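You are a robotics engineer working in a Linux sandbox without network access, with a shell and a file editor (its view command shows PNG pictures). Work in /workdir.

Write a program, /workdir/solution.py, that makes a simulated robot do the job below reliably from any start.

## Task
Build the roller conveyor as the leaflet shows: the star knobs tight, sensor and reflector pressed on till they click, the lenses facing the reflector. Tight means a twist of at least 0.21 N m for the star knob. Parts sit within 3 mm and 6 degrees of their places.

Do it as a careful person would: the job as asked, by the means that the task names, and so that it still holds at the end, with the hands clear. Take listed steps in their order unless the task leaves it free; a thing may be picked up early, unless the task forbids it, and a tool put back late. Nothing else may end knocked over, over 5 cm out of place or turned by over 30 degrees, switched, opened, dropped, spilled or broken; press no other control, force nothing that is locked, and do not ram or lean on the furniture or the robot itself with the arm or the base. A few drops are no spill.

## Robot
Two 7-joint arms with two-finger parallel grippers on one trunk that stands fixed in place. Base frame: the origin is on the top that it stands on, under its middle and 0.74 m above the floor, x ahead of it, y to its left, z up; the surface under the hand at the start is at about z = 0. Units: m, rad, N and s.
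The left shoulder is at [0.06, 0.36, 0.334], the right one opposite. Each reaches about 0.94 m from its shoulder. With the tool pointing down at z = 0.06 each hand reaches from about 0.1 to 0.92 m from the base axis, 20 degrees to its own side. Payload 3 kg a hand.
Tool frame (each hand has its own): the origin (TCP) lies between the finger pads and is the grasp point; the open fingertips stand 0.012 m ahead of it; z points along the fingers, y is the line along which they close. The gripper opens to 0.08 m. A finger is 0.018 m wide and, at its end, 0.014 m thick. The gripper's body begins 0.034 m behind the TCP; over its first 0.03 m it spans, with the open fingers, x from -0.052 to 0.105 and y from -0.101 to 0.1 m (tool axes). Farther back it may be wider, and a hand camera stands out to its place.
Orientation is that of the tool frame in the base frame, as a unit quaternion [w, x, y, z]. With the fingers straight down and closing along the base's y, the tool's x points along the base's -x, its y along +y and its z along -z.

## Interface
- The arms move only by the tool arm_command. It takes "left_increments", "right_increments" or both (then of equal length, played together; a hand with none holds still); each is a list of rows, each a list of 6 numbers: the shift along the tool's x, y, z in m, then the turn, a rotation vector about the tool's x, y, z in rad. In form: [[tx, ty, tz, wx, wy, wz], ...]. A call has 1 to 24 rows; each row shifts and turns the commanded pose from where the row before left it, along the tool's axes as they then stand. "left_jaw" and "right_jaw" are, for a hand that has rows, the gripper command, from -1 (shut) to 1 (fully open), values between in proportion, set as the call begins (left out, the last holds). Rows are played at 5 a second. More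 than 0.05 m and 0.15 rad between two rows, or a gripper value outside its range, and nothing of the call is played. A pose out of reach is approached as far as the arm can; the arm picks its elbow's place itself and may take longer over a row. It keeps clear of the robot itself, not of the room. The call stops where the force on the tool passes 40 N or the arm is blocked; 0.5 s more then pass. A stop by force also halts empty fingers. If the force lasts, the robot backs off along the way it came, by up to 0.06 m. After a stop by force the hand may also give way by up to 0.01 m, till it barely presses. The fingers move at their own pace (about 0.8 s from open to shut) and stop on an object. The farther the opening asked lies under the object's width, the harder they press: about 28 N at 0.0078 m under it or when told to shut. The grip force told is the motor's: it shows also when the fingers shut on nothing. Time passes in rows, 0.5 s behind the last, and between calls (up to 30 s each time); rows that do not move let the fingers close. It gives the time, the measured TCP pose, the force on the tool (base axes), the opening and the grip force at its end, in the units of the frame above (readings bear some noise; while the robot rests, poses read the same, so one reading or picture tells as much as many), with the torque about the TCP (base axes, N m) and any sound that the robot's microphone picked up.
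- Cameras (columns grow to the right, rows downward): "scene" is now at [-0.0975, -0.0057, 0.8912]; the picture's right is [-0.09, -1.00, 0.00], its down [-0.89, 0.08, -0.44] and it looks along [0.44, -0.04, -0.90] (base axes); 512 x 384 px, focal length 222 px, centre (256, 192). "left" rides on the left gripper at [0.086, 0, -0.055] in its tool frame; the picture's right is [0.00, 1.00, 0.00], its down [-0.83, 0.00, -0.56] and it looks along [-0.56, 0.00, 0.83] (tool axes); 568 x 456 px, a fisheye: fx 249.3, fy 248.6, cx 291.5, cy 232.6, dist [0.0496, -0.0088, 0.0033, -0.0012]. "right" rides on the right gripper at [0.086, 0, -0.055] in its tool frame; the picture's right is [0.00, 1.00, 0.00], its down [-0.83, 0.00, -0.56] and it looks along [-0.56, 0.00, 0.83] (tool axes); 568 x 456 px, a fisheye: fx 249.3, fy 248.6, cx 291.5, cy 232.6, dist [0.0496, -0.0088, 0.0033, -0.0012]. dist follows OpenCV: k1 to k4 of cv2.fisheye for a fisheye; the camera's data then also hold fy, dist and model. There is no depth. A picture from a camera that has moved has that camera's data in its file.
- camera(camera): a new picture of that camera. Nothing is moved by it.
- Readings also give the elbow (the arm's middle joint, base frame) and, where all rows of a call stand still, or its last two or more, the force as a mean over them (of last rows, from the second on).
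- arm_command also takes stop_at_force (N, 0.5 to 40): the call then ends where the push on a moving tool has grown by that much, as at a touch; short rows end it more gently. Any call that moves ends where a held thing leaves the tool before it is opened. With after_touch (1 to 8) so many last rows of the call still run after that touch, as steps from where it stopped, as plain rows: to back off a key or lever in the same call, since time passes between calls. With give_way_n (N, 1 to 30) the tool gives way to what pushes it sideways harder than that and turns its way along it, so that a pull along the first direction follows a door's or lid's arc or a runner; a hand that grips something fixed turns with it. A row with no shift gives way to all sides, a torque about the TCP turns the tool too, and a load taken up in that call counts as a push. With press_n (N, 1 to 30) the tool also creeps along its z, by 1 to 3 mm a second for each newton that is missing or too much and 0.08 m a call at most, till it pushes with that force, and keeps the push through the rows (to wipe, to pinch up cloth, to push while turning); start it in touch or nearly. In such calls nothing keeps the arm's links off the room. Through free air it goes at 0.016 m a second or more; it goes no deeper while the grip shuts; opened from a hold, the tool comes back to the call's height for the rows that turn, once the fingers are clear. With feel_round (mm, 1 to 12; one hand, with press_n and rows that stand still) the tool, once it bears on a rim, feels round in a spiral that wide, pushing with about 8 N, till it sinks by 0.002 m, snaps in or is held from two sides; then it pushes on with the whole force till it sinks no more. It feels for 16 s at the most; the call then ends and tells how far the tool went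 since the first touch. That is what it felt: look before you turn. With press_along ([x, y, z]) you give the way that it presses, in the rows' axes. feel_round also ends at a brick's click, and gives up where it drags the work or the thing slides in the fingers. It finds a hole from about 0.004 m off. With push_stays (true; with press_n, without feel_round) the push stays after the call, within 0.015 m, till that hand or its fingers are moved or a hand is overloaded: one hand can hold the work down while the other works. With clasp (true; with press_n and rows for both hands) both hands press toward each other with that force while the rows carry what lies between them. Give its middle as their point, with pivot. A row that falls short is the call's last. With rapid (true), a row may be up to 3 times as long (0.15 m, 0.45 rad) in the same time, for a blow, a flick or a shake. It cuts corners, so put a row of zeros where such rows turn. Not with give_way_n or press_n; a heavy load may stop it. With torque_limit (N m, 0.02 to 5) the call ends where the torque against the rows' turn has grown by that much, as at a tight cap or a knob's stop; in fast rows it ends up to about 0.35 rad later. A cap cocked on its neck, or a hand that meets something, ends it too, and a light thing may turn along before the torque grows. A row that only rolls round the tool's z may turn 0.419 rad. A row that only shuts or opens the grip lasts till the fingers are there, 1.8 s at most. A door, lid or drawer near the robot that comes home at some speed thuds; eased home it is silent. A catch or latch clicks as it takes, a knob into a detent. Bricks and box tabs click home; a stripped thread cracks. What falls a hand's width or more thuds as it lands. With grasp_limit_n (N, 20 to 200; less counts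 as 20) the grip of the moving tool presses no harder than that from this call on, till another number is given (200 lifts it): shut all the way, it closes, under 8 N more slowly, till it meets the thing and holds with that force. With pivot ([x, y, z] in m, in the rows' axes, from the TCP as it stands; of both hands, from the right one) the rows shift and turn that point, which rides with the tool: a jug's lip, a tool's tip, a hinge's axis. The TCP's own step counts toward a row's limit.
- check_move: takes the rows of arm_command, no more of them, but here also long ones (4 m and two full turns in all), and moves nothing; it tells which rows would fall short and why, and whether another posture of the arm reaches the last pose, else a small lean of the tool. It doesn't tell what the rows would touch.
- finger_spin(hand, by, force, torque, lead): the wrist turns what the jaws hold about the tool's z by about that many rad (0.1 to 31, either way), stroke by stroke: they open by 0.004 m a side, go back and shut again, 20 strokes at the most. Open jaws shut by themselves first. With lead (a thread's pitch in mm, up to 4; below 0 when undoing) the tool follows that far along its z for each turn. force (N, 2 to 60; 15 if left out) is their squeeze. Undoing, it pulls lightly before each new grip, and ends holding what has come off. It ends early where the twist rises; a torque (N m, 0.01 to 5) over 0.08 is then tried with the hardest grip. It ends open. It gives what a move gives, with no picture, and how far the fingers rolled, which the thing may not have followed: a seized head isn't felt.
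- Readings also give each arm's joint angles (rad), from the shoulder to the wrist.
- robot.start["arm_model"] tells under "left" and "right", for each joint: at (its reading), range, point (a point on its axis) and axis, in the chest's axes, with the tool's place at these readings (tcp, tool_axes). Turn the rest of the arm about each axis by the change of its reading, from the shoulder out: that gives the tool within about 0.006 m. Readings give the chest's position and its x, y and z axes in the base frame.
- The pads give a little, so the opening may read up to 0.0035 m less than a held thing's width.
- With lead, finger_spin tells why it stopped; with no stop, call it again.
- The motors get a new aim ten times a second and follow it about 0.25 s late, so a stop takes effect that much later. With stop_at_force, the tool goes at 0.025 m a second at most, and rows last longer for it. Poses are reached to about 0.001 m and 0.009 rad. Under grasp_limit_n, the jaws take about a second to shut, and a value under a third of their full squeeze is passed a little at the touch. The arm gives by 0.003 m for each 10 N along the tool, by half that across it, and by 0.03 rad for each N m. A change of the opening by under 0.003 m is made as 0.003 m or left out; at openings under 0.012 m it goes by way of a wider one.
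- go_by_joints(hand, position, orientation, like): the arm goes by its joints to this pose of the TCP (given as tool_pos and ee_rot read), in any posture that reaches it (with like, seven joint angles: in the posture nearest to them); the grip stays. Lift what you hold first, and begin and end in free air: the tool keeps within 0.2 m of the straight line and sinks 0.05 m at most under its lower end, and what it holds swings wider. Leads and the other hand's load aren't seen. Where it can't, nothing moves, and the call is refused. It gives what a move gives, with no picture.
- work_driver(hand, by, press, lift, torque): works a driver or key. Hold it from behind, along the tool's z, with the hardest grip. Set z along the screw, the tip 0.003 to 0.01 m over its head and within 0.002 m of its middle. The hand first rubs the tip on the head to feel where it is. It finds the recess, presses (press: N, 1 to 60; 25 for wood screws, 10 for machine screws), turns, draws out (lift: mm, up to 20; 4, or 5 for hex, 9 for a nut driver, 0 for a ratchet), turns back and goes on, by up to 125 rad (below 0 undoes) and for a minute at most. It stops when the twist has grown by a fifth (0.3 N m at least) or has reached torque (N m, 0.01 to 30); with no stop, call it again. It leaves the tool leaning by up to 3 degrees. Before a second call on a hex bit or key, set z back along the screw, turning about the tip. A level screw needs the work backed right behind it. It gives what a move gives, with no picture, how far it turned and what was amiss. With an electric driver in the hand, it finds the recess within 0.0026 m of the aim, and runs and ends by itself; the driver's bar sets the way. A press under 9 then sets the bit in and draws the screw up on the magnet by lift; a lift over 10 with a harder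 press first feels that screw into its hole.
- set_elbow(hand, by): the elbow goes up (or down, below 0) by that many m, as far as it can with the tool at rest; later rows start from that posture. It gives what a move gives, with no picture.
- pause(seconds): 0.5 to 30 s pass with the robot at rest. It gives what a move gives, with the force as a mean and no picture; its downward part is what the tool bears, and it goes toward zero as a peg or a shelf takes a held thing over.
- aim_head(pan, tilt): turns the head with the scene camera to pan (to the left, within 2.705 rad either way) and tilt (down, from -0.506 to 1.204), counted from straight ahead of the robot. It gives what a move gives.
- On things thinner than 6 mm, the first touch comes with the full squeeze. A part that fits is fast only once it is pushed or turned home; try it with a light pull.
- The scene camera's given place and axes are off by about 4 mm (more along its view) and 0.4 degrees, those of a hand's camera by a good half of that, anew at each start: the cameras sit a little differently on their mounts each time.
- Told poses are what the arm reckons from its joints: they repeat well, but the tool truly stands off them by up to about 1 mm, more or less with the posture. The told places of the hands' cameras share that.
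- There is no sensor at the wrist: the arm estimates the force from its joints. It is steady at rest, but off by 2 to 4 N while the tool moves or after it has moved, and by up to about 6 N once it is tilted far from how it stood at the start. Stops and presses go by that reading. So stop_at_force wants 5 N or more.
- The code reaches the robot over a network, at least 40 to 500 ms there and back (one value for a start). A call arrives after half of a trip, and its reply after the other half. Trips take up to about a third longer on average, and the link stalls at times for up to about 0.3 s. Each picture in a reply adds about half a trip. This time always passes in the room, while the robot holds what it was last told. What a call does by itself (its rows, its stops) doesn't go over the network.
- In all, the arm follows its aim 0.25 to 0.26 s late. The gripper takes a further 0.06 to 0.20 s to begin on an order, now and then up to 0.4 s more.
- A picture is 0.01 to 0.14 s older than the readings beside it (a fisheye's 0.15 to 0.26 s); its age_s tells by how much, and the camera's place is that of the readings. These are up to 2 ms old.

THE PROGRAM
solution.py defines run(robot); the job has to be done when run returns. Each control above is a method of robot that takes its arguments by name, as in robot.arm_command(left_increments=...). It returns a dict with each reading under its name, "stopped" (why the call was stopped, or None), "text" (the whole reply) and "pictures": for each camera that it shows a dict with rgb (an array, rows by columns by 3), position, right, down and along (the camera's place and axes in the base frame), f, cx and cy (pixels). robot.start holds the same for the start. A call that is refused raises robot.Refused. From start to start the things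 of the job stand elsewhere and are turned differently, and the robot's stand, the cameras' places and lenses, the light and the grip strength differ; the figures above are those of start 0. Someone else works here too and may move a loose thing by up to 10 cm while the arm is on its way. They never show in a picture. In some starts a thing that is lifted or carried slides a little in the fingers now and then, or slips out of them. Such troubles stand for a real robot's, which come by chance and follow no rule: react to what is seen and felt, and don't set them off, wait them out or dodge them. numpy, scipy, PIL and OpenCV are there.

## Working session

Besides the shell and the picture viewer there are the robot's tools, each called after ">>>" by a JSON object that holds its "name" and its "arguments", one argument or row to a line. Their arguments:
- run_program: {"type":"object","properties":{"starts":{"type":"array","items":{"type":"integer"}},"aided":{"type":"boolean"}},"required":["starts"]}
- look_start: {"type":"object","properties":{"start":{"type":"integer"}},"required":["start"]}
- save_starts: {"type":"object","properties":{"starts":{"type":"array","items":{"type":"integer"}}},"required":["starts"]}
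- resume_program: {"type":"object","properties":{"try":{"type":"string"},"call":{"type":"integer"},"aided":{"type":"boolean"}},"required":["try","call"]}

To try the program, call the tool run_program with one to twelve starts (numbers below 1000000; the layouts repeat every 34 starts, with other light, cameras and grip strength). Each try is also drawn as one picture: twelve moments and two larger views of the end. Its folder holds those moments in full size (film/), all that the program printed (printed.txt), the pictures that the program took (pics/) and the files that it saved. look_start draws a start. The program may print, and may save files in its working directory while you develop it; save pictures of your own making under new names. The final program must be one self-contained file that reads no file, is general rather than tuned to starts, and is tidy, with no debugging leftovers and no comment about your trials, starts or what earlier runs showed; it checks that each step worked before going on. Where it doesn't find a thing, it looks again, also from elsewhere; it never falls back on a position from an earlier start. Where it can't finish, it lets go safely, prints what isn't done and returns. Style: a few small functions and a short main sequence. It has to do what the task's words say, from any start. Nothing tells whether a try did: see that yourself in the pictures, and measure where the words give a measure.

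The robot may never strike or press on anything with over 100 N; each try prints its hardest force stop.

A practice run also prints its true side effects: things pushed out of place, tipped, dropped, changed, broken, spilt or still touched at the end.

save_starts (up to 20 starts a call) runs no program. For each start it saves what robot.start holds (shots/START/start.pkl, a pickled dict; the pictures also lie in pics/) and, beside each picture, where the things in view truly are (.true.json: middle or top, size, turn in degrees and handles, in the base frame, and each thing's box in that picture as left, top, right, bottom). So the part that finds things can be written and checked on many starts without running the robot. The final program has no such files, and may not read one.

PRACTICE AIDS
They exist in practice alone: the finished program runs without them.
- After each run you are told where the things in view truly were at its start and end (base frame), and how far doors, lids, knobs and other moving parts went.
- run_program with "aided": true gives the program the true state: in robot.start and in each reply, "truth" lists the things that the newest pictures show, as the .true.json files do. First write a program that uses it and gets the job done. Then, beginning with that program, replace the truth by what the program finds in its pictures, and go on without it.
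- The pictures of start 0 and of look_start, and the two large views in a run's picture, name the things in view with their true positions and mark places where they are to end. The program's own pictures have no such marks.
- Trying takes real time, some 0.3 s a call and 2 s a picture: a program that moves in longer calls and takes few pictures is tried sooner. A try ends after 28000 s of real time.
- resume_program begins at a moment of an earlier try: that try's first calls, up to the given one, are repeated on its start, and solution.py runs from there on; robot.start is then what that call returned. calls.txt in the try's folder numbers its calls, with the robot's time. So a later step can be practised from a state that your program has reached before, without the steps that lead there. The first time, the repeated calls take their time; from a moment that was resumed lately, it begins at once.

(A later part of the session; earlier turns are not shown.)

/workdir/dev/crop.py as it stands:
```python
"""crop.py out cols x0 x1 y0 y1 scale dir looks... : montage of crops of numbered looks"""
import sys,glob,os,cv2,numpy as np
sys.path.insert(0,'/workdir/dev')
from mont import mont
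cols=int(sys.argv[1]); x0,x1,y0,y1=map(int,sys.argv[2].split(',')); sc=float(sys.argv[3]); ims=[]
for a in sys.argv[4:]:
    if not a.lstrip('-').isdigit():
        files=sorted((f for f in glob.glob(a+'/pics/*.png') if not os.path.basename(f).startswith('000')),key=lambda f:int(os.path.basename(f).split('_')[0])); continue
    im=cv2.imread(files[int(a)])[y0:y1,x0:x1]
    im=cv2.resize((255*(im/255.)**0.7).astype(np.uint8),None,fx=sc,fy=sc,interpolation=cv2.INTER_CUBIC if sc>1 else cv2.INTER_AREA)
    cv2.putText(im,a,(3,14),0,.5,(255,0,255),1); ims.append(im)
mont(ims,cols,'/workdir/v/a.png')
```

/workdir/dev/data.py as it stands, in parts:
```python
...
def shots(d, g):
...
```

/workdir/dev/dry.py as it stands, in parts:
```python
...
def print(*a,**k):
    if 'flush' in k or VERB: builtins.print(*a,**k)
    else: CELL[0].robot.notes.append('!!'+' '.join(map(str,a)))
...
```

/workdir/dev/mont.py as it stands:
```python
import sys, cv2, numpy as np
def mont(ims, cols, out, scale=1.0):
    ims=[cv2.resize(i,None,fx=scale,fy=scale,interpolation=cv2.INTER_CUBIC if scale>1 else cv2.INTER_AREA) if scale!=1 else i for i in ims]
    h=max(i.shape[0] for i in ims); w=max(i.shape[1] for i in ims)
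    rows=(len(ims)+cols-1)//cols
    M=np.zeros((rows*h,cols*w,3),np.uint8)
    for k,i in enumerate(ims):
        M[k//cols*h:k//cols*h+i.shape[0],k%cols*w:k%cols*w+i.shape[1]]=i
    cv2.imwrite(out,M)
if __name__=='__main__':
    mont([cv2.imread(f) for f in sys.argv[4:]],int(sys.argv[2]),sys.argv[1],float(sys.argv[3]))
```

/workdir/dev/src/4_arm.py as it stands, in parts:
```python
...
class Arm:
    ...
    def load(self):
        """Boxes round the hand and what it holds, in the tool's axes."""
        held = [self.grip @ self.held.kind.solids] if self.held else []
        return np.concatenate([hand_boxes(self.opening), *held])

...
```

>>> {"name": "run_program", "arguments": {
  "starts": [136,137,138,139,140,142,144,145,150,151,154,156],
  "aided": true
}}

```text
start 136: the program ran to its end; ended at 1758 s after 983 calls; force stops 1, the hardest at 40 N; side effects: none; picture: runs/034_start136/film.png
truly, at the start (base frame, m): drive roller middle [0.452, 0.284, 0.02], turned -62.0 degrees; steel roller middle [0.412, 0.262, 0.02], turned -62.0 degrees; steel roller middle [0.493, 0.306, 0.02], turned -62.0 degrees; steel roller middle [0.533, 0.328, 0.02], turned -62.0 degrees; steel roller middle [0.435, -0.38, 0.02], turned -90.0 degrees; steel roller middle [0.481, -0.38, 0.02], turned -90.0 degrees; steel roller middle [0.527, -0.38, 0.02], turned -90.0 degrees; side guide middle [0.165, 0.005, 0.008], turned -86.0 degrees; side guide middle [0.237, -0.037, 0.008], turned -83.0 degrees; end stop middle [0.207, -0.309, 0.023], turned 12.0 degrees; star knob middle [0.314, 0.236, 0.012], turned -71.0 degrees; star knob middle [0.33, -0.26, 0.011], turned -60.0 degrees; star knob middle [0.315, 0.162, 0.012], turned -60.0 degrees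; star knob middle [0.282, -0.39, 0.012], turned -113.0 degrees; light sensor middle [0.332, -0.354, 0.018], turned -112.0 degrees; reflector middle [0.176, 0.26, 0.018], turned -100.0 degrees
truly, at the end (base frame, m): drive roller middle [0.407, 0.113, 0.052], turned 180.0 degrees; steel roller middle [0.407, 0.065, 0.052], turned 180.0 degrees; steel roller middle [0.407, -0.031, 0.052], turned -180.0 degrees; steel roller middle [0.407, -0.079, 0.052], turned 0.0 degrees; steel roller middle [0.408, 0.017, 0.052], turned 0.0 degrees; steel roller middle [0.408, -0.175, 0.052], turned 180.0 degrees; steel roller middle [0.407, -0.127, 0.052], turned 0.0 degrees; side guide middle [0.332, -0.03, 0.068], turned 90.0 degrees; side guide middle [0.483, -0.032, 0.068], turned 90.0 degrees; end stop middle [0.408, -0.234, 0.059], turned -90.0 degrees; star knob middle [0.483, 0.089, 0.087], turned -158.0 degrees; star knob middle [0.331, 0.089, 0.087], turned -150.0 degrees; star knob middle [0.483, -0.151, 0.087], turned 150.0 degrees; star knob middle [0.331, -0.151, 0.087], turned -38.0 degrees; light sensor middle [0.483, -0.203, 0.078], turned -89.0 degrees; reflector middle [0.331, -0.203, 0.078], turned -90.0 degrees
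star knob 2: the star knob is no longer where it was
star knob 2: the star knob is no longer where it was
star knob 2: the star knob is no longer where it was
light sensor: the light sensor is no longer where it was

start 137: the program ran to its end; ended at 1229 s after 636 calls; force stops 0; side effects: none; picture: runs/034_start137/film.png
truly, at the start (base frame, m): drive roller middle [0.429, 0.39, 0.02], turned -81.0 degrees; steel roller middle [0.384, 0.383, 0.02], turned -81.0 degrees; steel roller middle [0.474, 0.398, 0.02], turned -81.0 degrees; steel roller middle [0.52, 0.405, 0.02], turned -81.0 degrees; steel roller middle [0.345, -0.265, 0.02], turned -96.0 degrees; steel roller middle [0.39, -0.27, 0.02], turned -96.0 degrees; steel roller middle [0.436, -0.275, 0.02], turned -96.0 degrees; side guide middle [0.198, 0.117, 0.008], turned -85.0 degrees; side guide middle [0.265, 0.043, 0.008], turned -91.0 degrees; end stop middle [0.12, -0.177, 0.023], turned -15.0 degrees; star knob middle [0.234, 0.355, 0.012], turned -80.0 degrees; star knob middle [0.212, -0.1, 0.012], turned -79.0 degrees; star knob middle [0.349, 0.266, 0.012], turned -100.0 degrees; star knob middle [0.224, -0.162, 0.012], turned -56.0 degrees; light sensor middle [0.192, -0.267, 0.018], turned -126.0 degrees; reflector middle [0.306, 0.388, 0.018], turned -80.0 degrees
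truly, at the end (base frame, m): drive roller middle [0.408, 0.213, 0.052], turned 0.0 degrees; steel roller middle [0.407, 0.165, 0.052], turned 180.0 degrees; steel roller middle [0.407, 0.117, 0.052], turned -180.0 degrees; steel roller middle [0.407, 0.069, 0.052], turned -180.0 degrees; steel roller middle [0.407, -0.075, 0.052], turned 0.0 degrees; steel roller middle [0.407, -0.026, 0.052], turned 0.0 degrees; steel roller middle [0.406, 0.021, 0.052], turned 0.0 degrees; side guide middle [0.402, 0.066, 0.072], turned -22.0 degrees; side guide middle [0.621, 0.367, 0.008], turned -90.0 degrees; end stop middle [0.12, -0.177, 0.023], turned -15.0 degrees; star knob middle [0.234, 0.355, 0.012], turned -80.0 degrees; star knob middle [0.212, -0.1, 0.012], turned -79.0 degrees; star knob middle [0.349, 0.266, 0.012], turned -100.0 degrees; star knob middle [0.224, -0.162, 0.012], turned -56.0 degrees; light sensor middle [0.192, -0.267, 0.018], turned -126.0 degrees; reflector middle [0.306, 0.388, 0.018], turned -80.0 degrees
far side guide: the side guide is no longer where it was
far side guide: the right hand was held up: stopped in row 10 (right hand): the held thing left the tool; the commanded pose is now the measured one
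far side guide: the side guide does not go in
far side guide: the side guide does not go in
far side guide: the side guide does not go in
far side guide: the side guide does not go in
far side guide: the side guide does not go in
Stopped: gave up on the far side guide. Not done: far side guide, near side guide, star knob 1, star knob 2, star knob 3, star knob 4, light sensor, reflector, end stop.

start 138: the program ran to its end; ended at 1435 s after 740 calls; force stops 0; side effects: none; picture: runs/034_start138/film.png
truly, at the start (base frame, m): drive roller middle [0.395, 0.389, 0.02], turned -84.0 degrees; steel roller middle [0.349, 0.384, 0.02], turned -84.0 degrees; steel roller middle [0.44, 0.394, 0.02], turned -84.0 degrees; steel roller middle [0.486, 0.399, 0.02], turned -84.0 degrees; steel roller middle [0.464, -0.316, 0.02], turned -66.0 degrees; steel roller middle [0.506, -0.297, 0.02], turned -66.0 degrees; steel roller middle [0.548, -0.279, 0.02], turned -66.0 degrees; side guide middle [0.205, 0.085, 0.008], turned -87.0 degrees; side guide middle [0.26, 0.077, 0.008], turned -89.0 degrees; end stop middle [0.187, -0.199, 0.023], turned 18.0 degrees; star knob middle [0.177, 0.308, 0.012], turned -120.0 degrees; star knob middle [0.388, -0.153, 0.012], turned -98.0 degrees; star knob middle [0.321, 0.257, 0.012], turned -102.0 degrees; star knob middle [0.279, -0.24, 0.012], turned -109.0 degrees; light sensor middle [0.365, -0.216, 0.018], turned -78.0 degrees; reflector middle [0.258, 0.359, 0.018], turned -69.0 degrees
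truly, at the end (base frame, m): drive roller middle [0.407, 0.213, 0.052], turned -180.0 degrees; steel roller middle [0.407, -0.075, 0.052], turned -180.0 degrees; steel roller middle [0.407, 0.165, 0.052], turned -180.0 degrees; steel roller middle [0.408, 0.117, 0.052], turned 0.0 degrees; steel roller middle [0.407, -0.027, 0.052], turned -180.0 degrees; steel roller middle [0.408, 0.022, 0.052], turned 0.0 degrees; steel roller middle [0.408, 0.069, 0.052], turned 0.0 degrees; side guide middle [0.483, 0.069, 0.068], turned 90.0 degrees; side guide middle [0.332, 0.07, 0.068], turned 90.0 degrees; end stop middle [0.408, -0.135, 0.059], turned 90.0 degrees; star knob middle [0.331, -0.051, 0.087], turned -154.0 degrees; star knob middle [0.483, 0.189, 0.087], turned -163.0 degrees; star knob middle [0.483, -0.051, 0.087], turned -165.0 degrees; star knob middle [0.331, 0.189, 0.087], turned -33.0 degrees; light sensor middle [0.483, -0.103, 0.078], turned -90.0 degrees; reflector middle [0.331, -0.103, 0.078], turned -90.0 degrees
far side guide: the side guide is no longer where it was

start 139: the program ran to its end; ended at 1160 s after 688 calls; force stops 0; side effects: none; picture: runs/034_start139/film.png
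truly, at the start (base frame, m): drive roller middle [0.521, 0.396, 0.02], turned -119.0 degrees; steel roller middle [0.481, 0.418, 0.02], turned -119.0 degrees; steel roller middle [0.562, 0.374, 0.02], turned -119.0 degrees; steel roller middle [0.602, 0.352, 0.02], turned -119.0 degrees; steel roller middle [0.353, -0.228, 0.02], turned -89.0 degrees; steel roller middle [0.399, -0.227, 0.02], turned -89.0 degrees; steel roller middle [0.445, -0.225, 0.02], turned -89.0 degrees; side guide middle [0.189, 0.027, 0.008], turned -93.0 degrees; side guide middle [0.266, 0.026, 0.008], turned -84.0 degrees; end stop middle [0.102, -0.165, 0.023], turned 23.0 degrees; star knob middle [0.195, 0.333, 0.012], turned -87.0 degrees; star knob middle [0.247, -0.164, 0.012], turned -90.0 degrees; star knob middle [0.3, 0.289, 0.012], turned -86.0 degrees; star knob middle [0.286, -0.225, 0.012], turned -91.0 degrees; light sensor middle [0.243, -0.219, 0.018], turned -65.0 degrees; reflector middle [0.354, 0.434, 0.018], turned -114.0 degrees
truly, at the end (base frame, m): drive roller middle [0.408, 0.213, 0.052], turned -180.0 degrees; steel roller middle [0.408, 0.165, 0.052], turned 0.0 degrees; steel roller middle [0.407, 0.069, 0.052], turned -180.0 degrees; steel roller middle [0.408, 0.117, 0.052], turned -180.0 degrees; steel roller middle [0.407, -0.075, 0.052], turned 0.0 degrees; steel roller middle [0.407, -0.027, 0.052], turned -180.0 degrees; steel roller middle [0.408, 0.021, 0.052], turned 180.0 degrees; side guide middle [0.483, 0.069, 0.068], turned 90.0 degrees; side guide middle [0.331, 0.07, 0.068], turned 90.0 degrees; end stop middle [0.408, -0.135, 0.059], turned -90.0 degrees; star knob middle [0.331, -0.051, 0.087], turned -34.0 degrees; star knob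 middle [0.483, 0.189, 0.087], turned -155.0 degrees; star knob middle [0.331, 0.189, 0.087], turned 88.0 degrees; star knob middle [0.483, -0.051, 0.087], turned -159.0 degrees; light sensor middle [0.483, -0.103, 0.078], turned -90.0 degrees; reflector middle [0.331, -0.103, 0.078], turned -90.0 degrees
far side guide: the side guide is no longer where it was

start 140: the program ran to its end; ended at 1131 s after 666 calls; force stops 0; side effects: none; picture: runs/034_start140/film.png
truly, at the start (base frame, m): drive roller middle [0.417, 0.39, 0.02], turned -63.0 degrees; steel roller middle [0.376, 0.369, 0.02], turned -63.0 degrees; steel roller middle [0.458, 0.411, 0.02], turned -63.0 degrees; steel roller middle [0.499, 0.432, 0.02], turned -63.0 degrees; steel roller middle [0.414, -0.287, 0.02], turned -72.0 degrees; steel roller middle [0.457, -0.272, 0.02], turned -72.0 degrees; steel roller middle [0.501, -0.257, 0.02], turned -72.0 degrees; side guide middle [0.184, 0.117, 0.008], turned -87.0 degrees; side guide middle [0.234, 0.079, 0.008], turned -88.0 degrees; end stop middle [0.173, -0.221, 0.023], turned -34.0 degrees; star knob middle [0.22, 0.352, 0.012], turned -98.0 degrees; star knob middle [0.263, -0.162, 0.012], turned -91.0 degrees; star knob middle [0.401, 0.137, 0.012], turned -100.0 degrees; star knob middle [0.209, -0.12, 0.012], turned -119.0 degrees; light sensor middle [0.323, -0.337, 0.018], turned -95.0 degrees; reflector middle [0.234, 0.305, 0.018], turned -123.0 degrees
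truly, at the end (base frame, m): drive roller middle [0.407, 0.213, 0.052], turned 0.0 degrees; steel roller middle [0.407, -0.075, 0.052], turned 180.0 degrees; steel roller middle [0.408, 0.165, 0.052], turned 180.0 degrees; steel roller middle [0.407, 0.117, 0.052], turned 0.0 degrees; steel roller middle [0.408, -0.027, 0.052], turned 180.0 degrees; steel roller middle [0.407, 0.021, 0.052], turned 180.0 degrees; steel roller middle [0.408, 0.069, 0.052], turned 0.0 degrees; side guide middle [0.483, 0.07, 0.068], turned -90.0 degrees; side guide middle [0.332, 0.07, 0.068], turned 90.0 degrees; end stop middle [0.408, -0.135, 0.059], turned 90.0 degrees; star knob middle [0.331, -0.051, 0.087], turned 80.0 degrees; star knob middle [0.483, -0.051, 0.087], turned -155.0 degrees; star knob middle [0.483, 0.189, 0.087], turned -36.0 degrees; star knob middle [0.331, 0.189, 0.087], turned 63.0 degrees; light sensor middle [0.483, -0.103, 0.078], turned -90.0 degrees; reflector middle [0.331, -0.103, 0.078], turned -90.0 degrees

start 142: the program ran to its end; ended at 1137 s after 681 calls; force stops 0; side effects: none; picture: runs/034_start142/film.png
truly, at the start (base frame, m): drive roller middle [0.415, 0.436, 0.02], turned -90.0 degrees; steel roller middle [0.369, 0.436, 0.02], turned -90.0 degrees; steel roller middle [0.461, 0.436, 0.02], turned -90.0 degrees; steel roller middle [0.507, 0.436, 0.02], turned -90.0 degrees; steel roller middle [0.401, -0.141, 0.02], turned -113.0 degrees; steel roller middle [0.443, -0.159, 0.02], turned -113.0 degrees; steel roller middle [0.485, -0.177, 0.02], turned -113.0 degrees; side guide middle [0.2, 0.229, 0.008], turned -87.0 degrees; side guide middle [0.261, 0.156, 0.008], turned -96.0 degrees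; end stop middle [0.147, -0.008, 0.023], turned -3.0 degrees; star knob middle [0.266, 0.427, 0.012], turned -117.0 degrees; star knob middle [0.26, -0.048, 0.012], turned -79.0 degrees; star knob middle [0.307, 0.351, 0.012], turned -86.0 degrees; star knob middle [0.251, -0.13, 0.012], turned -76.0 degrees; light sensor middle [0.181, -0.134, 0.018], turned -127.0 degrees; reflector middle [0.231, 0.512, 0.018], turned -60.0 degrees
truly, at the end (base frame, m): drive roller middle [0.407, 0.313, 0.052], turned 180.0 degrees; steel roller middle [0.407, 0.265, 0.052], turned -180.0 degrees; steel roller middle [0.407, 0.169, 0.052], turned 0.0 degrees; steel roller middle [0.408, 0.217, 0.052], turned 0.0 degrees; steel roller middle [0.408, 0.121, 0.052], turned 0.0 degrees; steel roller middle [0.407, 0.074, 0.052], turned 0.0 degrees; steel roller middle [0.408, 0.026, 0.052], turned -180.0 degrees; side guide middle [0.483, 0.169, 0.068], turned -90.0 degrees; side guide middle [0.331, 0.168, 0.068], turned -90.0 degrees; end stop middle [0.408, -0.035, 0.059], turned -90.0 degrees; star knob middle [0.483, 0.049, 0.087], turned 22.0 degrees; star knob middle [0.483, 0.289, 0.087], turned -155.0 degrees; star knob middle [0.331, 0.049, 0.087], turned 75.0 degrees; star knob middle [0.331, 0.289, 0.087], turned -168.0 degrees; light sensor middle [0.483, -0.003, 0.078], turned -90.0 degrees; reflector middle [0.331, -0.003, 0.078], turned -90.0 degrees

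start 144: the program ran to its end; ended at 1549 s after 768 calls; force stops 0; side effects: none; picture: runs/034_start144/film.png
truly, at the start (base frame, m): drive roller middle [0.514, 0.389, 0.02], turned -105.0 degrees; steel roller middle [0.47, 0.401, 0.02], turned -105.0 degrees; steel roller middle [0.559, 0.378, 0.02], turned -105.0 degrees; steel roller middle [0.603, 0.366, 0.02], turned -105.0 degrees; steel roller middle [0.483, -0.258, 0.02], turned -120.0 degrees; steel roller middle [0.523, -0.281, 0.02], turned -120.0 degrees; steel roller middle [0.563, -0.304, 0.02], turned -120.0 degrees; side guide middle [0.191, 0.095, 0.008], turned -77.0 degrees; side guide middle [0.261, 0.047, 0.008], turned -90.0 degrees; end stop middle [0.212, -0.228, 0.023], turned -3.0 degrees; star knob middle [0.346, 0.339, 0.012], turned -113.0 degrees; star knob middle [0.307, -0.153, 0.012], turned -88.0 degrees; star knob middle [0.274, 0.262, 0.012], turned -90.0 degrees; star knob middle [0.395, -0.197, 0.012], turned -94.0 degrees; light sensor middle [0.397, -0.347, 0.018], turned -116.0 degrees; reflector middle [0.287, 0.433, 0.018], turned -63.0 degrees
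truly, at the end (base frame, m): drive roller middle [0.407, 0.213, 0.052], turned 180.0 degrees; steel roller middle [0.407, 0.165, 0.052], turned 0.0 degrees; steel roller middle [0.407, 0.069, 0.052], turned -180.0 degrees; steel roller middle [0.407, 0.117, 0.052], turned 0.0 degrees; steel roller middle [0.407, -0.027, 0.052], turned 180.0 degrees; steel roller middle [0.407, -0.075, 0.052], turned -180.0 degrees; steel roller middle [0.406, 0.021, 0.052], turned -180.0 degrees; side guide middle [0.483, 0.069, 0.068], turned 90.0 degrees; side guide middle [0.331, 0.07, 0.068], turned -90.0 degrees; end stop middle [0.407, -0.135, 0.059], turned 90.0 degrees; star knob middle [0.483, -0.051, 0.087], turned 89.0 degrees; star knob middle [0.331, -0.051, 0.087], turned 17.0 degrees; star knob middle [0.483, 0.189, 0.087], turned 26.0 degrees; light sensor middle [0.483, -0.103, 0.078], turned -90.0 degrees; reflector middle [0.331, -0.103, 0.078], turned -91.0 degrees
far side guide: the side guide is no longer where it was
star knob 1: the star knob does not go in

start 145: the program ran to its end; ended at 1173 s after 709 calls; force stops 0; side effects: none; picture: runs/034_start145/film.png
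truly, at the start (base frame, m): drive roller middle [0.424, 0.298, 0.02], turned -77.0 degrees; steel roller middle [0.379, 0.288, 0.02], turned -77.0 degrees; steel roller middle [0.469, 0.308, 0.02], turned -77.0 degrees; steel roller middle [0.514, 0.318, 0.02], turned -77.0 degrees; steel roller middle [0.349, -0.324, 0.02], turned -89.0 degrees; steel roller middle [0.395, -0.323, 0.02], turned -89.0 degrees; steel roller middle [0.441, -0.322, 0.02], turned -89.0 degrees; side guide middle [0.208, -0.064, 0.008], turned -93.0 degrees; side guide middle [0.286, -0.03, 0.008], turned -94.0 degrees; end stop middle [0.153, -0.226, 0.023], turned 3.0 degrees; star knob middle [0.217, 0.131, 0.012], turned -118.0 degrees; star knob middle [0.274, -0.225, 0.012], turned -56.0 degrees; star knob middle [0.381, 0.039, 0.012], turned -97.0 degrees; star knob middle [0.226, -0.313, 0.012], turned -70.0 degrees; light sensor middle [0.279, -0.443, 0.018], turned -126.0 degrees; reflector middle [0.188, 0.271, 0.018], turned -120.0 degrees
truly, at the end (base frame, m): drive roller middle [0.407, 0.113, 0.052], turned 0.0 degrees; steel roller middle [0.408, 0.065, 0.052], turned 180.0 degrees; steel roller middle [0.407, 0.017, 0.052], turned -180.0 degrees; steel roller middle [0.408, -0.031, 0.052], turned 0.0 degrees; steel roller middle [0.408, -0.175, 0.052], turned 0.0 degrees; steel roller middle [0.408, -0.127, 0.052], turned -180.0 degrees; steel roller middle [0.407, -0.079, 0.052], turned 180.0 degrees; side guide middle [0.484, -0.032, 0.068], turned 90.0 degrees; side guide middle [0.33, -0.032, 0.068], turned -90.0 degrees; end stop middle [0.408, -0.235, 0.059], turned 90.0 degrees; star knob middle [0.331, 0.089, 0.087], turned 85.0 degrees; star knob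 middle [0.483, -0.151, 0.087], turned 65.0 degrees; star knob middle [0.483, 0.089, 0.087], turned -90.0 degrees; star knob middle [0.331, -0.151, 0.087], turned 83.0 degrees; light sensor middle [0.483, -0.203, 0.078], turned -90.0 degrees; reflector middle [0.331, -0.203, 0.078], turned -90.0 degrees

start 150: the program ran to its end; ended at 1580 s after 835 calls; force stops 0; side effects: none; picture: runs/034_start150/film.png
truly, at the start (base frame, m): drive roller middle [0.486, 0.395, 0.02], turned -73.0 degrees; steel roller middle [0.442, 0.382, 0.02], turned -73.0 degrees; steel roller middle [0.53, 0.409, 0.02], turned -73.0 degrees; steel roller middle [0.575, 0.422, 0.02], turned -73.0 degrees; steel roller middle [0.439, -0.255, 0.02], turned -73.0 degrees; steel roller middle [0.483, -0.242, 0.02], turned -73.0 degrees; steel roller middle [0.527, -0.229, 0.02], turned -73.0 degrees; side guide middle [0.214, 0.055, 0.008], turned -86.0 degrees; side guide middle [0.272, 0.035, 0.008], turned -93.0 degrees; end stop middle [0.156, -0.132, 0.023], turned -2.0 degrees; star knob middle [0.401, 0.262, 0.012], turned -94.0 degrees; star knob middle [0.359, -0.176, 0.012], turned -116.0 degrees; star knob middle [0.327, 0.323, 0.012], turned -90.0 degrees; star knob middle [0.237, -0.157, 0.012], turned -65.0 degrees; light sensor middle [0.313, -0.29, 0.018], turned -124.0 degrees; reflector middle [0.346, 0.426, 0.018], turned -127.0 degrees
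truly, at the end (base frame, m): drive roller middle [0.407, 0.213, 0.052], turned 0.0 degrees; steel roller middle [0.408, 0.165, 0.052], turned 0.0 degrees; steel roller middle [0.408, 0.117, 0.052], turned -180.0 degrees; steel roller middle [0.407, 0.069, 0.052], turned 0.0 degrees; steel roller middle [0.407, 0.021, 0.052], turned 180.0 degrees; steel roller middle [0.408, -0.075, 0.052], turned 0.0 degrees; steel roller middle [0.408, -0.027, 0.052], turned 0.0 degrees; side guide middle [0.483, 0.068, 0.068], turned 90.0 degrees; side guide middle [0.331, 0.07, 0.068], turned 90.0 degrees; end stop middle [0.408, -0.135, 0.059], turned -90.0 degrees; star knob middle [0.331, -0.051, 0.087], turned -108.0 degrees; star knob middle [0.331, 0.189, 0.087], turned 89.0 degrees; star knob middle [0.483, -0.051, 0.087], turned -29.0 degrees; star knob middle [0.483, 0.189, 0.087], turned -89.0 degrees; light sensor middle [0.483, -0.103, 0.078], turned -90.0 degrees; reflector middle [0.331, -0.103, 0.078], turned -90.0 degrees
star knob 3: the left hand was held up: stopped in row 6 (left hand): the held thing left the tool; the commanded pose is now the measured one
star knob 4: the fingers missed the star knob

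start 151: the program ran to its end; ended at 1266 s after 658 calls; force stops 0; side effects: none; picture: runs/034_start151/film.png
truly, at the start (base frame, m): drive roller middle [0.395, 0.332, 0.02], turned -90.0 degrees; steel roller middle [0.349, 0.332, 0.02], turned -90.0 degrees; steel roller middle [0.441, 0.332, 0.02], turned -90.0 degrees; steel roller middle [0.487, 0.333, 0.02], turned -90.0 degrees; steel roller middle [0.371, -0.297, 0.02], turned -68.0 degrees; steel roller middle [0.414, -0.28, 0.02], turned -68.0 degrees; steel roller middle [0.457, -0.263, 0.02], turned -68.0 degrees; side guide middle [0.164, 0.034, 0.008], turned -96.0 degrees; side guide middle [0.243, 0.053, 0.008], turned -98.0 degrees; end stop middle [0.242, -0.228, 0.023], turned 0.0 degrees; star knob middle [0.229, 0.253, 0.012], turned -85.0 degrees; star knob middle [0.286, -0.172, 0.012], turned -84.0 degrees; star knob middle [0.285, 0.296, 0.012], turned -102.0 degrees; star knob middle [0.195, -0.23, 0.012], turned -80.0 degrees; light sensor middle [0.283, -0.343, 0.018], turned -86.0 degrees; reflector middle [0.297, 0.382, 0.018], turned -91.0 degrees
truly, at the end (base frame, m): drive roller middle [0.407, 0.213, 0.052], turned -180.0 degrees; steel roller middle [0.407, -0.075, 0.052], turned -180.0 degrees; steel roller middle [0.407, 0.165, 0.052], turned 180.0 degrees; steel roller middle [0.408, 0.117, 0.052], turned 0.0 degrees; steel roller middle [0.407, -0.027, 0.052], turned 0.0 degrees; steel roller middle [0.407, 0.022, 0.052], turned 0.0 degrees; steel roller middle [0.407, 0.07, 0.052], turned 0.0 degrees; side guide middle [0.331, 0.068, 0.068], turned 90.0 degrees; side guide middle [0.483, 0.069, 0.068], turned 90.0 degrees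; end stop middle [0.408, -0.135, 0.059], turned 90.0 degrees; star knob middle [0.483, -0.051, 0.087], turned 147.0 degrees; star knob middle [0.483, 0.189, 0.087], turned 20.0 degrees; star knob middle [0.331, 0.189, 0.087], turned 146.0 degrees; star knob middle [0.331, -0.051, 0.087], turned 21.0 degrees; light sensor middle [0.483, -0.103, 0.078], turned -90.0 degrees; reflector middle [0.331, -0.103, 0.078], turned -90.0 degrees
light sensor: the light sensor is no longer where it was

start 154: the program ran to its end; ended at 1139 s after 655 calls; force stops 1, the hardest at 40 N; side effects: none; picture: runs/034_start154/film.png
truly, at the start (base frame, m): drive roller middle [0.455, 0.398, 0.02], turned -120.0 degrees; steel roller middle [0.415, 0.42, 0.02], turned -120.0 degrees; steel roller middle [0.495, 0.375, 0.02], turned -120.0 degrees; steel roller middle [0.535, 0.352, 0.02], turned -120.0 degrees; steel roller middle [0.437, -0.294, 0.02], turned -100.0 degrees; steel roller middle [0.483, -0.302, 0.02], turned -100.0 degrees; steel roller middle [0.528, -0.311, 0.02], turned -100.0 degrees; side guide middle [0.184, 0.11, 0.008], turned -82.0 degrees; side guide middle [0.257, 0.033, 0.008], turned -94.0 degrees; end stop middle [0.213, -0.269, 0.023], turned 8.0 degrees; star knob middle [0.286, 0.351, 0.012], turned -81.0 degrees; star knob middle [0.148, -0.084, 0.012], turned -116.0 degrees; star knob middle [0.286, 0.248, 0.012], turned -104.0 degrees; star knob middle [0.285, -0.263, 0.012], turned -105.0 degrees; light sensor middle [0.364, -0.353, 0.018], turned -70.0 degrees; reflector middle [0.239, 0.423, 0.018], turned -118.0 degrees
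truly, at the end (base frame, m): drive roller middle [0.407, 0.213, 0.052], turned 0.0 degrees; steel roller middle [0.408, 0.165, 0.052], turned -180.0 degrees; steel roller middle [0.408, 0.069, 0.052], turned -180.0 degrees; steel roller middle [0.408, 0.117, 0.052], turned -180.0 degrees; steel roller middle [0.408, 0.021, 0.052], turned -180.0 degrees; steel roller middle [0.408, -0.027, 0.052], turned -180.0 degrees; steel roller middle [0.408, -0.075, 0.052], turned -180.0 degrees; side guide middle [0.482, 0.07, 0.068], turned -90.0 degrees; side guide middle [0.33, 0.068, 0.068], turned -90.0 degrees; end stop middle [0.408, -0.135, 0.059], turned 90.0 degrees; star knob middle [0.331, 0.189, 0.087], turned 136.0 degrees; star knob middle [0.483, 0.189, 0.087], turned 19.0 degrees; star knob middle [0.331, -0.051, 0.087], turned 27.0 degrees; light sensor middle [0.483, -0.103, 0.078], turned -90.0 degrees; reflector middle [0.331, -0.103, 0.078], turned -90.0 degrees

start 156: the program ran to its end; ended at 1208 s after 746 calls; force stops 0; side effects: none; picture: runs/034_start156/film.png
truly, at the start (base frame, m): drive roller middle [0.478, 0.375, 0.02], turned -63.0 degrees; steel roller middle [0.437, 0.354, 0.02], turned -63.0 degrees; steel roller middle [0.519, 0.395, 0.02], turned -63.0 degrees; steel roller middle [0.56, 0.416, 0.02], turned -63.0 degrees; steel roller middle [0.402, -0.3, 0.02], turned -124.0 degrees; steel roller middle [0.44, -0.326, 0.02], turned -124.0 degrees; steel roller middle [0.478, -0.351, 0.02], turned -124.0 degrees; side guide middle [0.195, 0.076, 0.008], turned -79.0 degrees; side guide middle [0.271, 0.02, 0.008], turned -87.0 degrees; end stop middle [0.21, -0.203, 0.023], turned 10.0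 degrees; star knob middle [0.227, 0.313, 0.012], turned -77.0 degrees; star knob middle [0.307, -0.165, 0.012], turned -88.0 degrees; star knob middle [0.305, 0.29, 0.012], turned -121.0 degrees; star knob middle [0.291, -0.234, 0.012], turned -100.0 degrees; light sensor middle [0.296, -0.34, 0.018], turned -65.0 degrees; reflector middle [0.259, 0.362, 0.018], turned -73.0 degrees
truly, at the end (base frame, m): drive roller middle [0.408, 0.213, 0.052], turned 0.0 degrees; steel roller middle [0.407, 0.165, 0.052], turned 180.0 degrees; steel roller middle [0.407, 0.117, 0.052], turned -180.0 degrees; steel roller middle [0.407, 0.069, 0.052], turned -180.0 degrees; steel roller middle [0.407, 0.022, 0.052], turned 0.0 degrees; steel roller middle [0.407, -0.075, 0.052], turned -180.0 degrees; steel roller middle [0.407, -0.027, 0.052], turned 0.0 degrees; side guide middle [0.483, 0.068, 0.068], turned 90.0 degrees; side guide middle [0.331, 0.068, 0.068], turned 90.0 degrees; end stop middle [0.408, -0.135, 0.059], turned 90.0 degrees; star knob middle [0.331, 0.189, 0.087], turned 84.0 degrees; star knob middle [0.483, -0.051, 0.087], turned -164.0 degrees; star knob middle [0.331, -0.051, 0.087], turned 127.0 degrees; star knob middle [0.483, 0.189, 0.087], turned -44.0 degrees; light sensor middle [0.483, -0.103, 0.078], turned -90.0 degrees; reflector middle [0.331, -0.103, 0.078], turned -90.0 degrees
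steel roller 5: the right hand was held up: stopped in row 8 (right hand): the held thing left the tool; the commanded pose is now the measured one
steel roller 5: there is no free spot for the steel roller
```

```bash
cd /workdir; python3 - <<'E'
import pickle
for r in (144,154):
    S=pickle.load(open(f'/workdir/runs/034_start{r}/shots.pkl','rb'))
    print(r,{tuple(t['centre']) for s in S[-12:] for t in s['truth'] if t['name']=='star knob'})
E
grep -h "40 N" runs/034_start*/log.txt | cut -c1-200; grep "PRINT" runs/034_start136/log.txt | cut -c1-100;  grep -B1 "PRINT.*no longer" runs/034_start136/log.txt | grep fit | cut -c1-200
```

```text
144 {(0.331, 0.189, 0.087), (0.483, -0.051, 0.087), (0.331, -0.051, 0.087), (0.483, 0.189, 0.087)}
154 {(0.331, -0.051, 0.087), (0.331, 0.189, 0.087), (0.483, 0.189, 0.087), (0.483, -0.051, 0.087)}
[ 407.9 #270] arm_command right 1 {'right_jaw': -1.0} [ 332.1 -262.7   24.9] F [1.2 1.1 2.2] T -0.33 w 0.0299 stopped in row 1 (right hand): the force on the tool passed its limit at 40 N (the reading
[ 980.9 #547] arm_command right 16 {'torque_limit': 0.38} [331.1 -50.6  97.8] F [ 2.8  1.5 -0.1] T -0.12 w 0.0285 stopped in row 7 (right hand): the force on the tool passed its limit at 40 N (the rea
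[ 754.4 #432] PRINT star knob 2: the star knob is no longer where it was
[ 821.6 #461] PRINT star knob 2: the star knob is no longer where it was
[ 893.2 #491] PRINT star knob 2: the star knob is no longer where it was
[1563.1 #811] PRINT light sensor: the light sensor is no longer where it was
[ 754.4 #432]    fit star knob [87] [-1.41  0.06  0.07][-0.   0.  -0.3] 0.01 ERR [91.  27.2 -0.4] yaw 2.7 tilt 0.0/0
[ 821.6 #461]    fit star knob [93, 94] [ 0.27 -0.08  0.19][-0.14  0.11 -0.32] 0.34 ERR [-0.2  2.2 -0.3] yaw 0.5 tilt 0.2/7
[ 893.2 #491]    fit star knob [101] [0.06 0.31 0.58][-0.1   0.17  0.09] 0.35 ERR [0.6 2.3 0.1] yaw 0.7 tilt 0.2/7
[1563.1 #811]    fit light sensor [135] [ 0.03  0.88 -0.04][ 0.02  0.05 -0.8 ] 0.25 ERR [ 0.1 -0.6 -0. ] yaw 1.7 tilt 0.1/0
```

View /workdir/runs/034_start154/film.png

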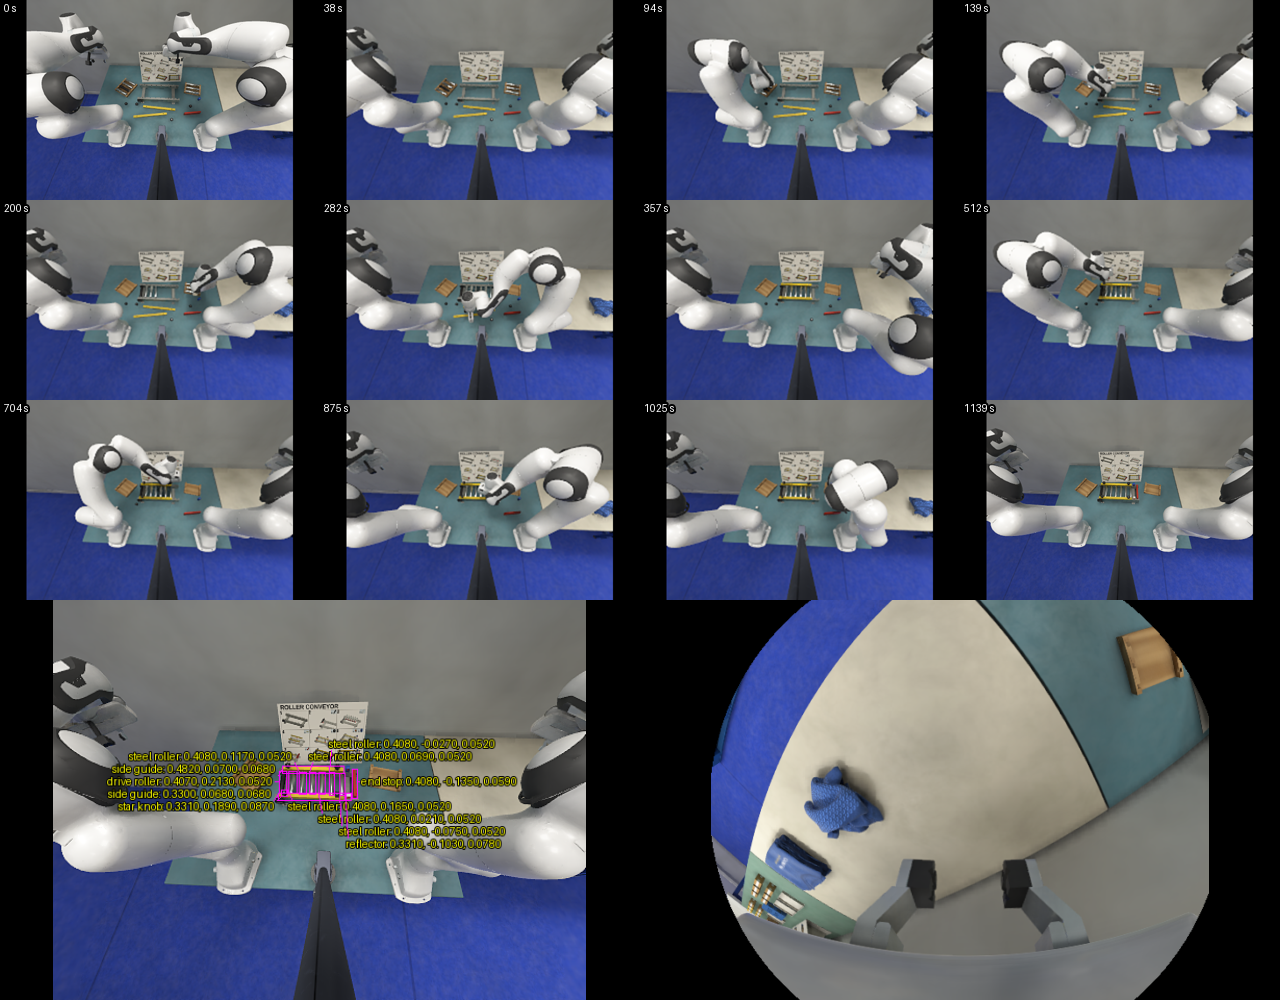

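```bash
cd /workdir && python3 - <<'E'
import pickle,glob,numpy as np
from numpy.linalg import norm
good=[];bad=[]
for d in sorted(glob.glob('runs/02[69]_*')+glob.glob('runs/03[0-4]_*')):
    try: S=pickle.load(open(d+'/shots.pkl','rb'))
    except Exception: continue
    for n,s in enumerate(S):
        for name,start,place,share,bl,spread in s['fits']:
            if len(spread)==6 and spread[2]==0.7 and spread[3]==0.5 and s['truth']:
                c=[t for t in s['truth'] if t['name']==name]
                e=min([norm(place[:3,3]-t['centre']) for t in c],default=1)*1e3
                (good if e<4.5 else bad).append((round(share,2),name,d[5:],n,round(e)))
print(len(good),sorted(good)[:14]); print(len(bad),sorted(bad)[::-1])
E
python3 dev/crop.py 3 150,430,130,410 1.4 runs/034_start136 94 101 135
```

```text
4179 [(np.float64(0.23), 'star knob', '029_start102', 123, 4), (np.float64(0.25), 'light sensor', '034_start136', 135, 1), (np.float64(0.25), 'star knob', '029_start102', 117, 4), (np.float64(0.27), 'star knob', '032_start21', 63, 1), (np.float64(0.28), 'star knob', '032_start21', 72, 1), (np.float64(0.28), 'steel roller', '029_start53', 42, 1), (np.float64(0.29), 'star knob', '032_start21', 54, 1), (np.float64(0.29), 'steel roller', '029_start53', 18, 2), (np.float64(0.29), 'steel roller', '029_start53', 36, 2), (np.float64(0.31), 'steel roller', '029_start49', 17, 2), (np.float64(0.33), 'light sensor', '034_start151', 90, 2), (np.float64(0.33), 'steel roller', '026_start42', 18, 4), (np.float64(0.34), 'star knob', '034_start136', 93, 2), (np.float64(0.34), 'star knob', '034_start136', 94, 2)]
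61 [(np.float64(0.84), 'star knob', '034_start150', 116, 5), (np.float64(0.74), 'star knob', '034_start150', 116, 5), (np.float64(0.74), 'star knob', '034_start150', 115, 5), (np.float64(0.74), 'star knob', '032_start36', 40, 5), (np.float64(0.71), 'star knob', '034_start150', 115, 5), (np.float64(0.68), 'star knob', '032_start6', 49, 5), (np.float64(0.67), 'star knob', '032_start8', 48, 5), (np.float64(0.67), 'star knob', '032_start6', 50, 5), (np.float64(0.67), 'star knob', '032_start6', 49, 5), (np.float64(0.67), 'star knob', '032_start36', 49, 5), (np.float64(0.67), 'star knob', '032_start36', 48, 5), (np.float64(0.67), 'star knob', '032_start36', 48, 5), (np.float64(0.67), 'star knob', '032_start36', 40, 5), (np.float64(0.67), 'star knob', '032_start36', 39, 5), (np.float64(0.67), 'star knob', '032_start10', 41, 5), (np.float64(0.66), 'star knob', '032_start31', 46, 5), (np.float64(0.66), 'star knob', '032_start21', 45, 5), (np.float64(0.65), 'star knob', '032_start36', 49, 5), (np.float64(0.65), 'star knob', '032_start31', 46, 5), (np.float64(0.65), 'star knob', '032_start31', 45, 5), (np.float64(0.65), 'star knob', '032_start31', 45, 5), (np.float64(0.65), 'star knob', '032_start25', 48, 5), (np.float64(0.65), 'star knob', '032_start21', 46, 5), (np.float64(0.65), 'star knob', '032_start21', 45, 5), (np.float64(0.64), 'star knob', '032_start6', 50, 5), (np.float64(0.64), 'star knob', '032_start21', 46, 5), (np.float64(0.62), 'star knob', '032_start36', 39, 5), (np.float64(0.61), 'steel roller', '034_start151', 42, 5), (np.float64(0.61), 'star knob', '032_start25', 49, 5), (np.float64(0.61), 'star knob', '032_start25', 48, 5), (np.float64(0.61), 'star knob', '032_start10', 42, 5), (np.float64(0.6), 'steel roller', '034_start151', 42, 5), (np.float64(0.6), 'steel roller',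 '034_start151', 41, 5), (np.float64(0.6), 'star knob', '032_start25', 49, 5), (np.float64(0.5), 'side guide', '034_start137', 55, 61), (np.float64(0.45), 'steel roller', '034_start156', 50, 11), (np.float64(0.4), 'steel roller', '034_start156', 50, 11), (np.float64(0.4), 'steel roller', '034_start156', 49, 11), (np.float64(0.4), 'steel roller', '029_start56', 17, 5), (np.float64(0.37), 'reflector', '032_start25', 60, 10), (np.float64(0.35), 'steel roller', '034_start156', 49, 12), (np.float64(0.35), 'reflector', '032_start25', 54, 6), (np.float64(0.32), 'side guide', '034_start137', 55, 61), (np.float64(0.32), 'side guide', '034_start137', 54, 5), (np.float64(0.25), 'star knob', '029_start102', 111, 5), (np.float64(0.2), 'side guide', '034_start139', 54, 63), (np.float64(0.17), 'star knob', '029_start102', 105, 5), (np.float64(0.12), 'end stop', '032_start10', 19, 16), (np.float64(0.07), 'star knob', '031_start3', 21, 50), (np.float64(0.06), 'star knob', '033_start112', 79, 77), (np.float64(0.06), 'side guide', '034_start138', 58, 57), (np.float64(0.05), 'star knob', '029_start56', 80, 57), (np.float64(0.04), 'side guide', '034_start144', 54, 47), (np.float64(0.01), 'star knob', '034_start136', 87, 95), (np.float64(0.01), 'star knob', '032_start25', 28, 55), (np.float64(0.01), 'side guide', '026_start42', 67, 76), (np.float64(0.0), 'star knob', '033_start109', 71, 57), (np.float64(0.0), 'star knob', '031_start3', 23, 69), (np.float64(0.0), 'star knob', '031_start3', 22, 69), (np.float64(0.0), 'star knob', '026_start37', 72, 72), (np.float64(0.0), 'reflector', '032_start6', 115, 88)]
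```

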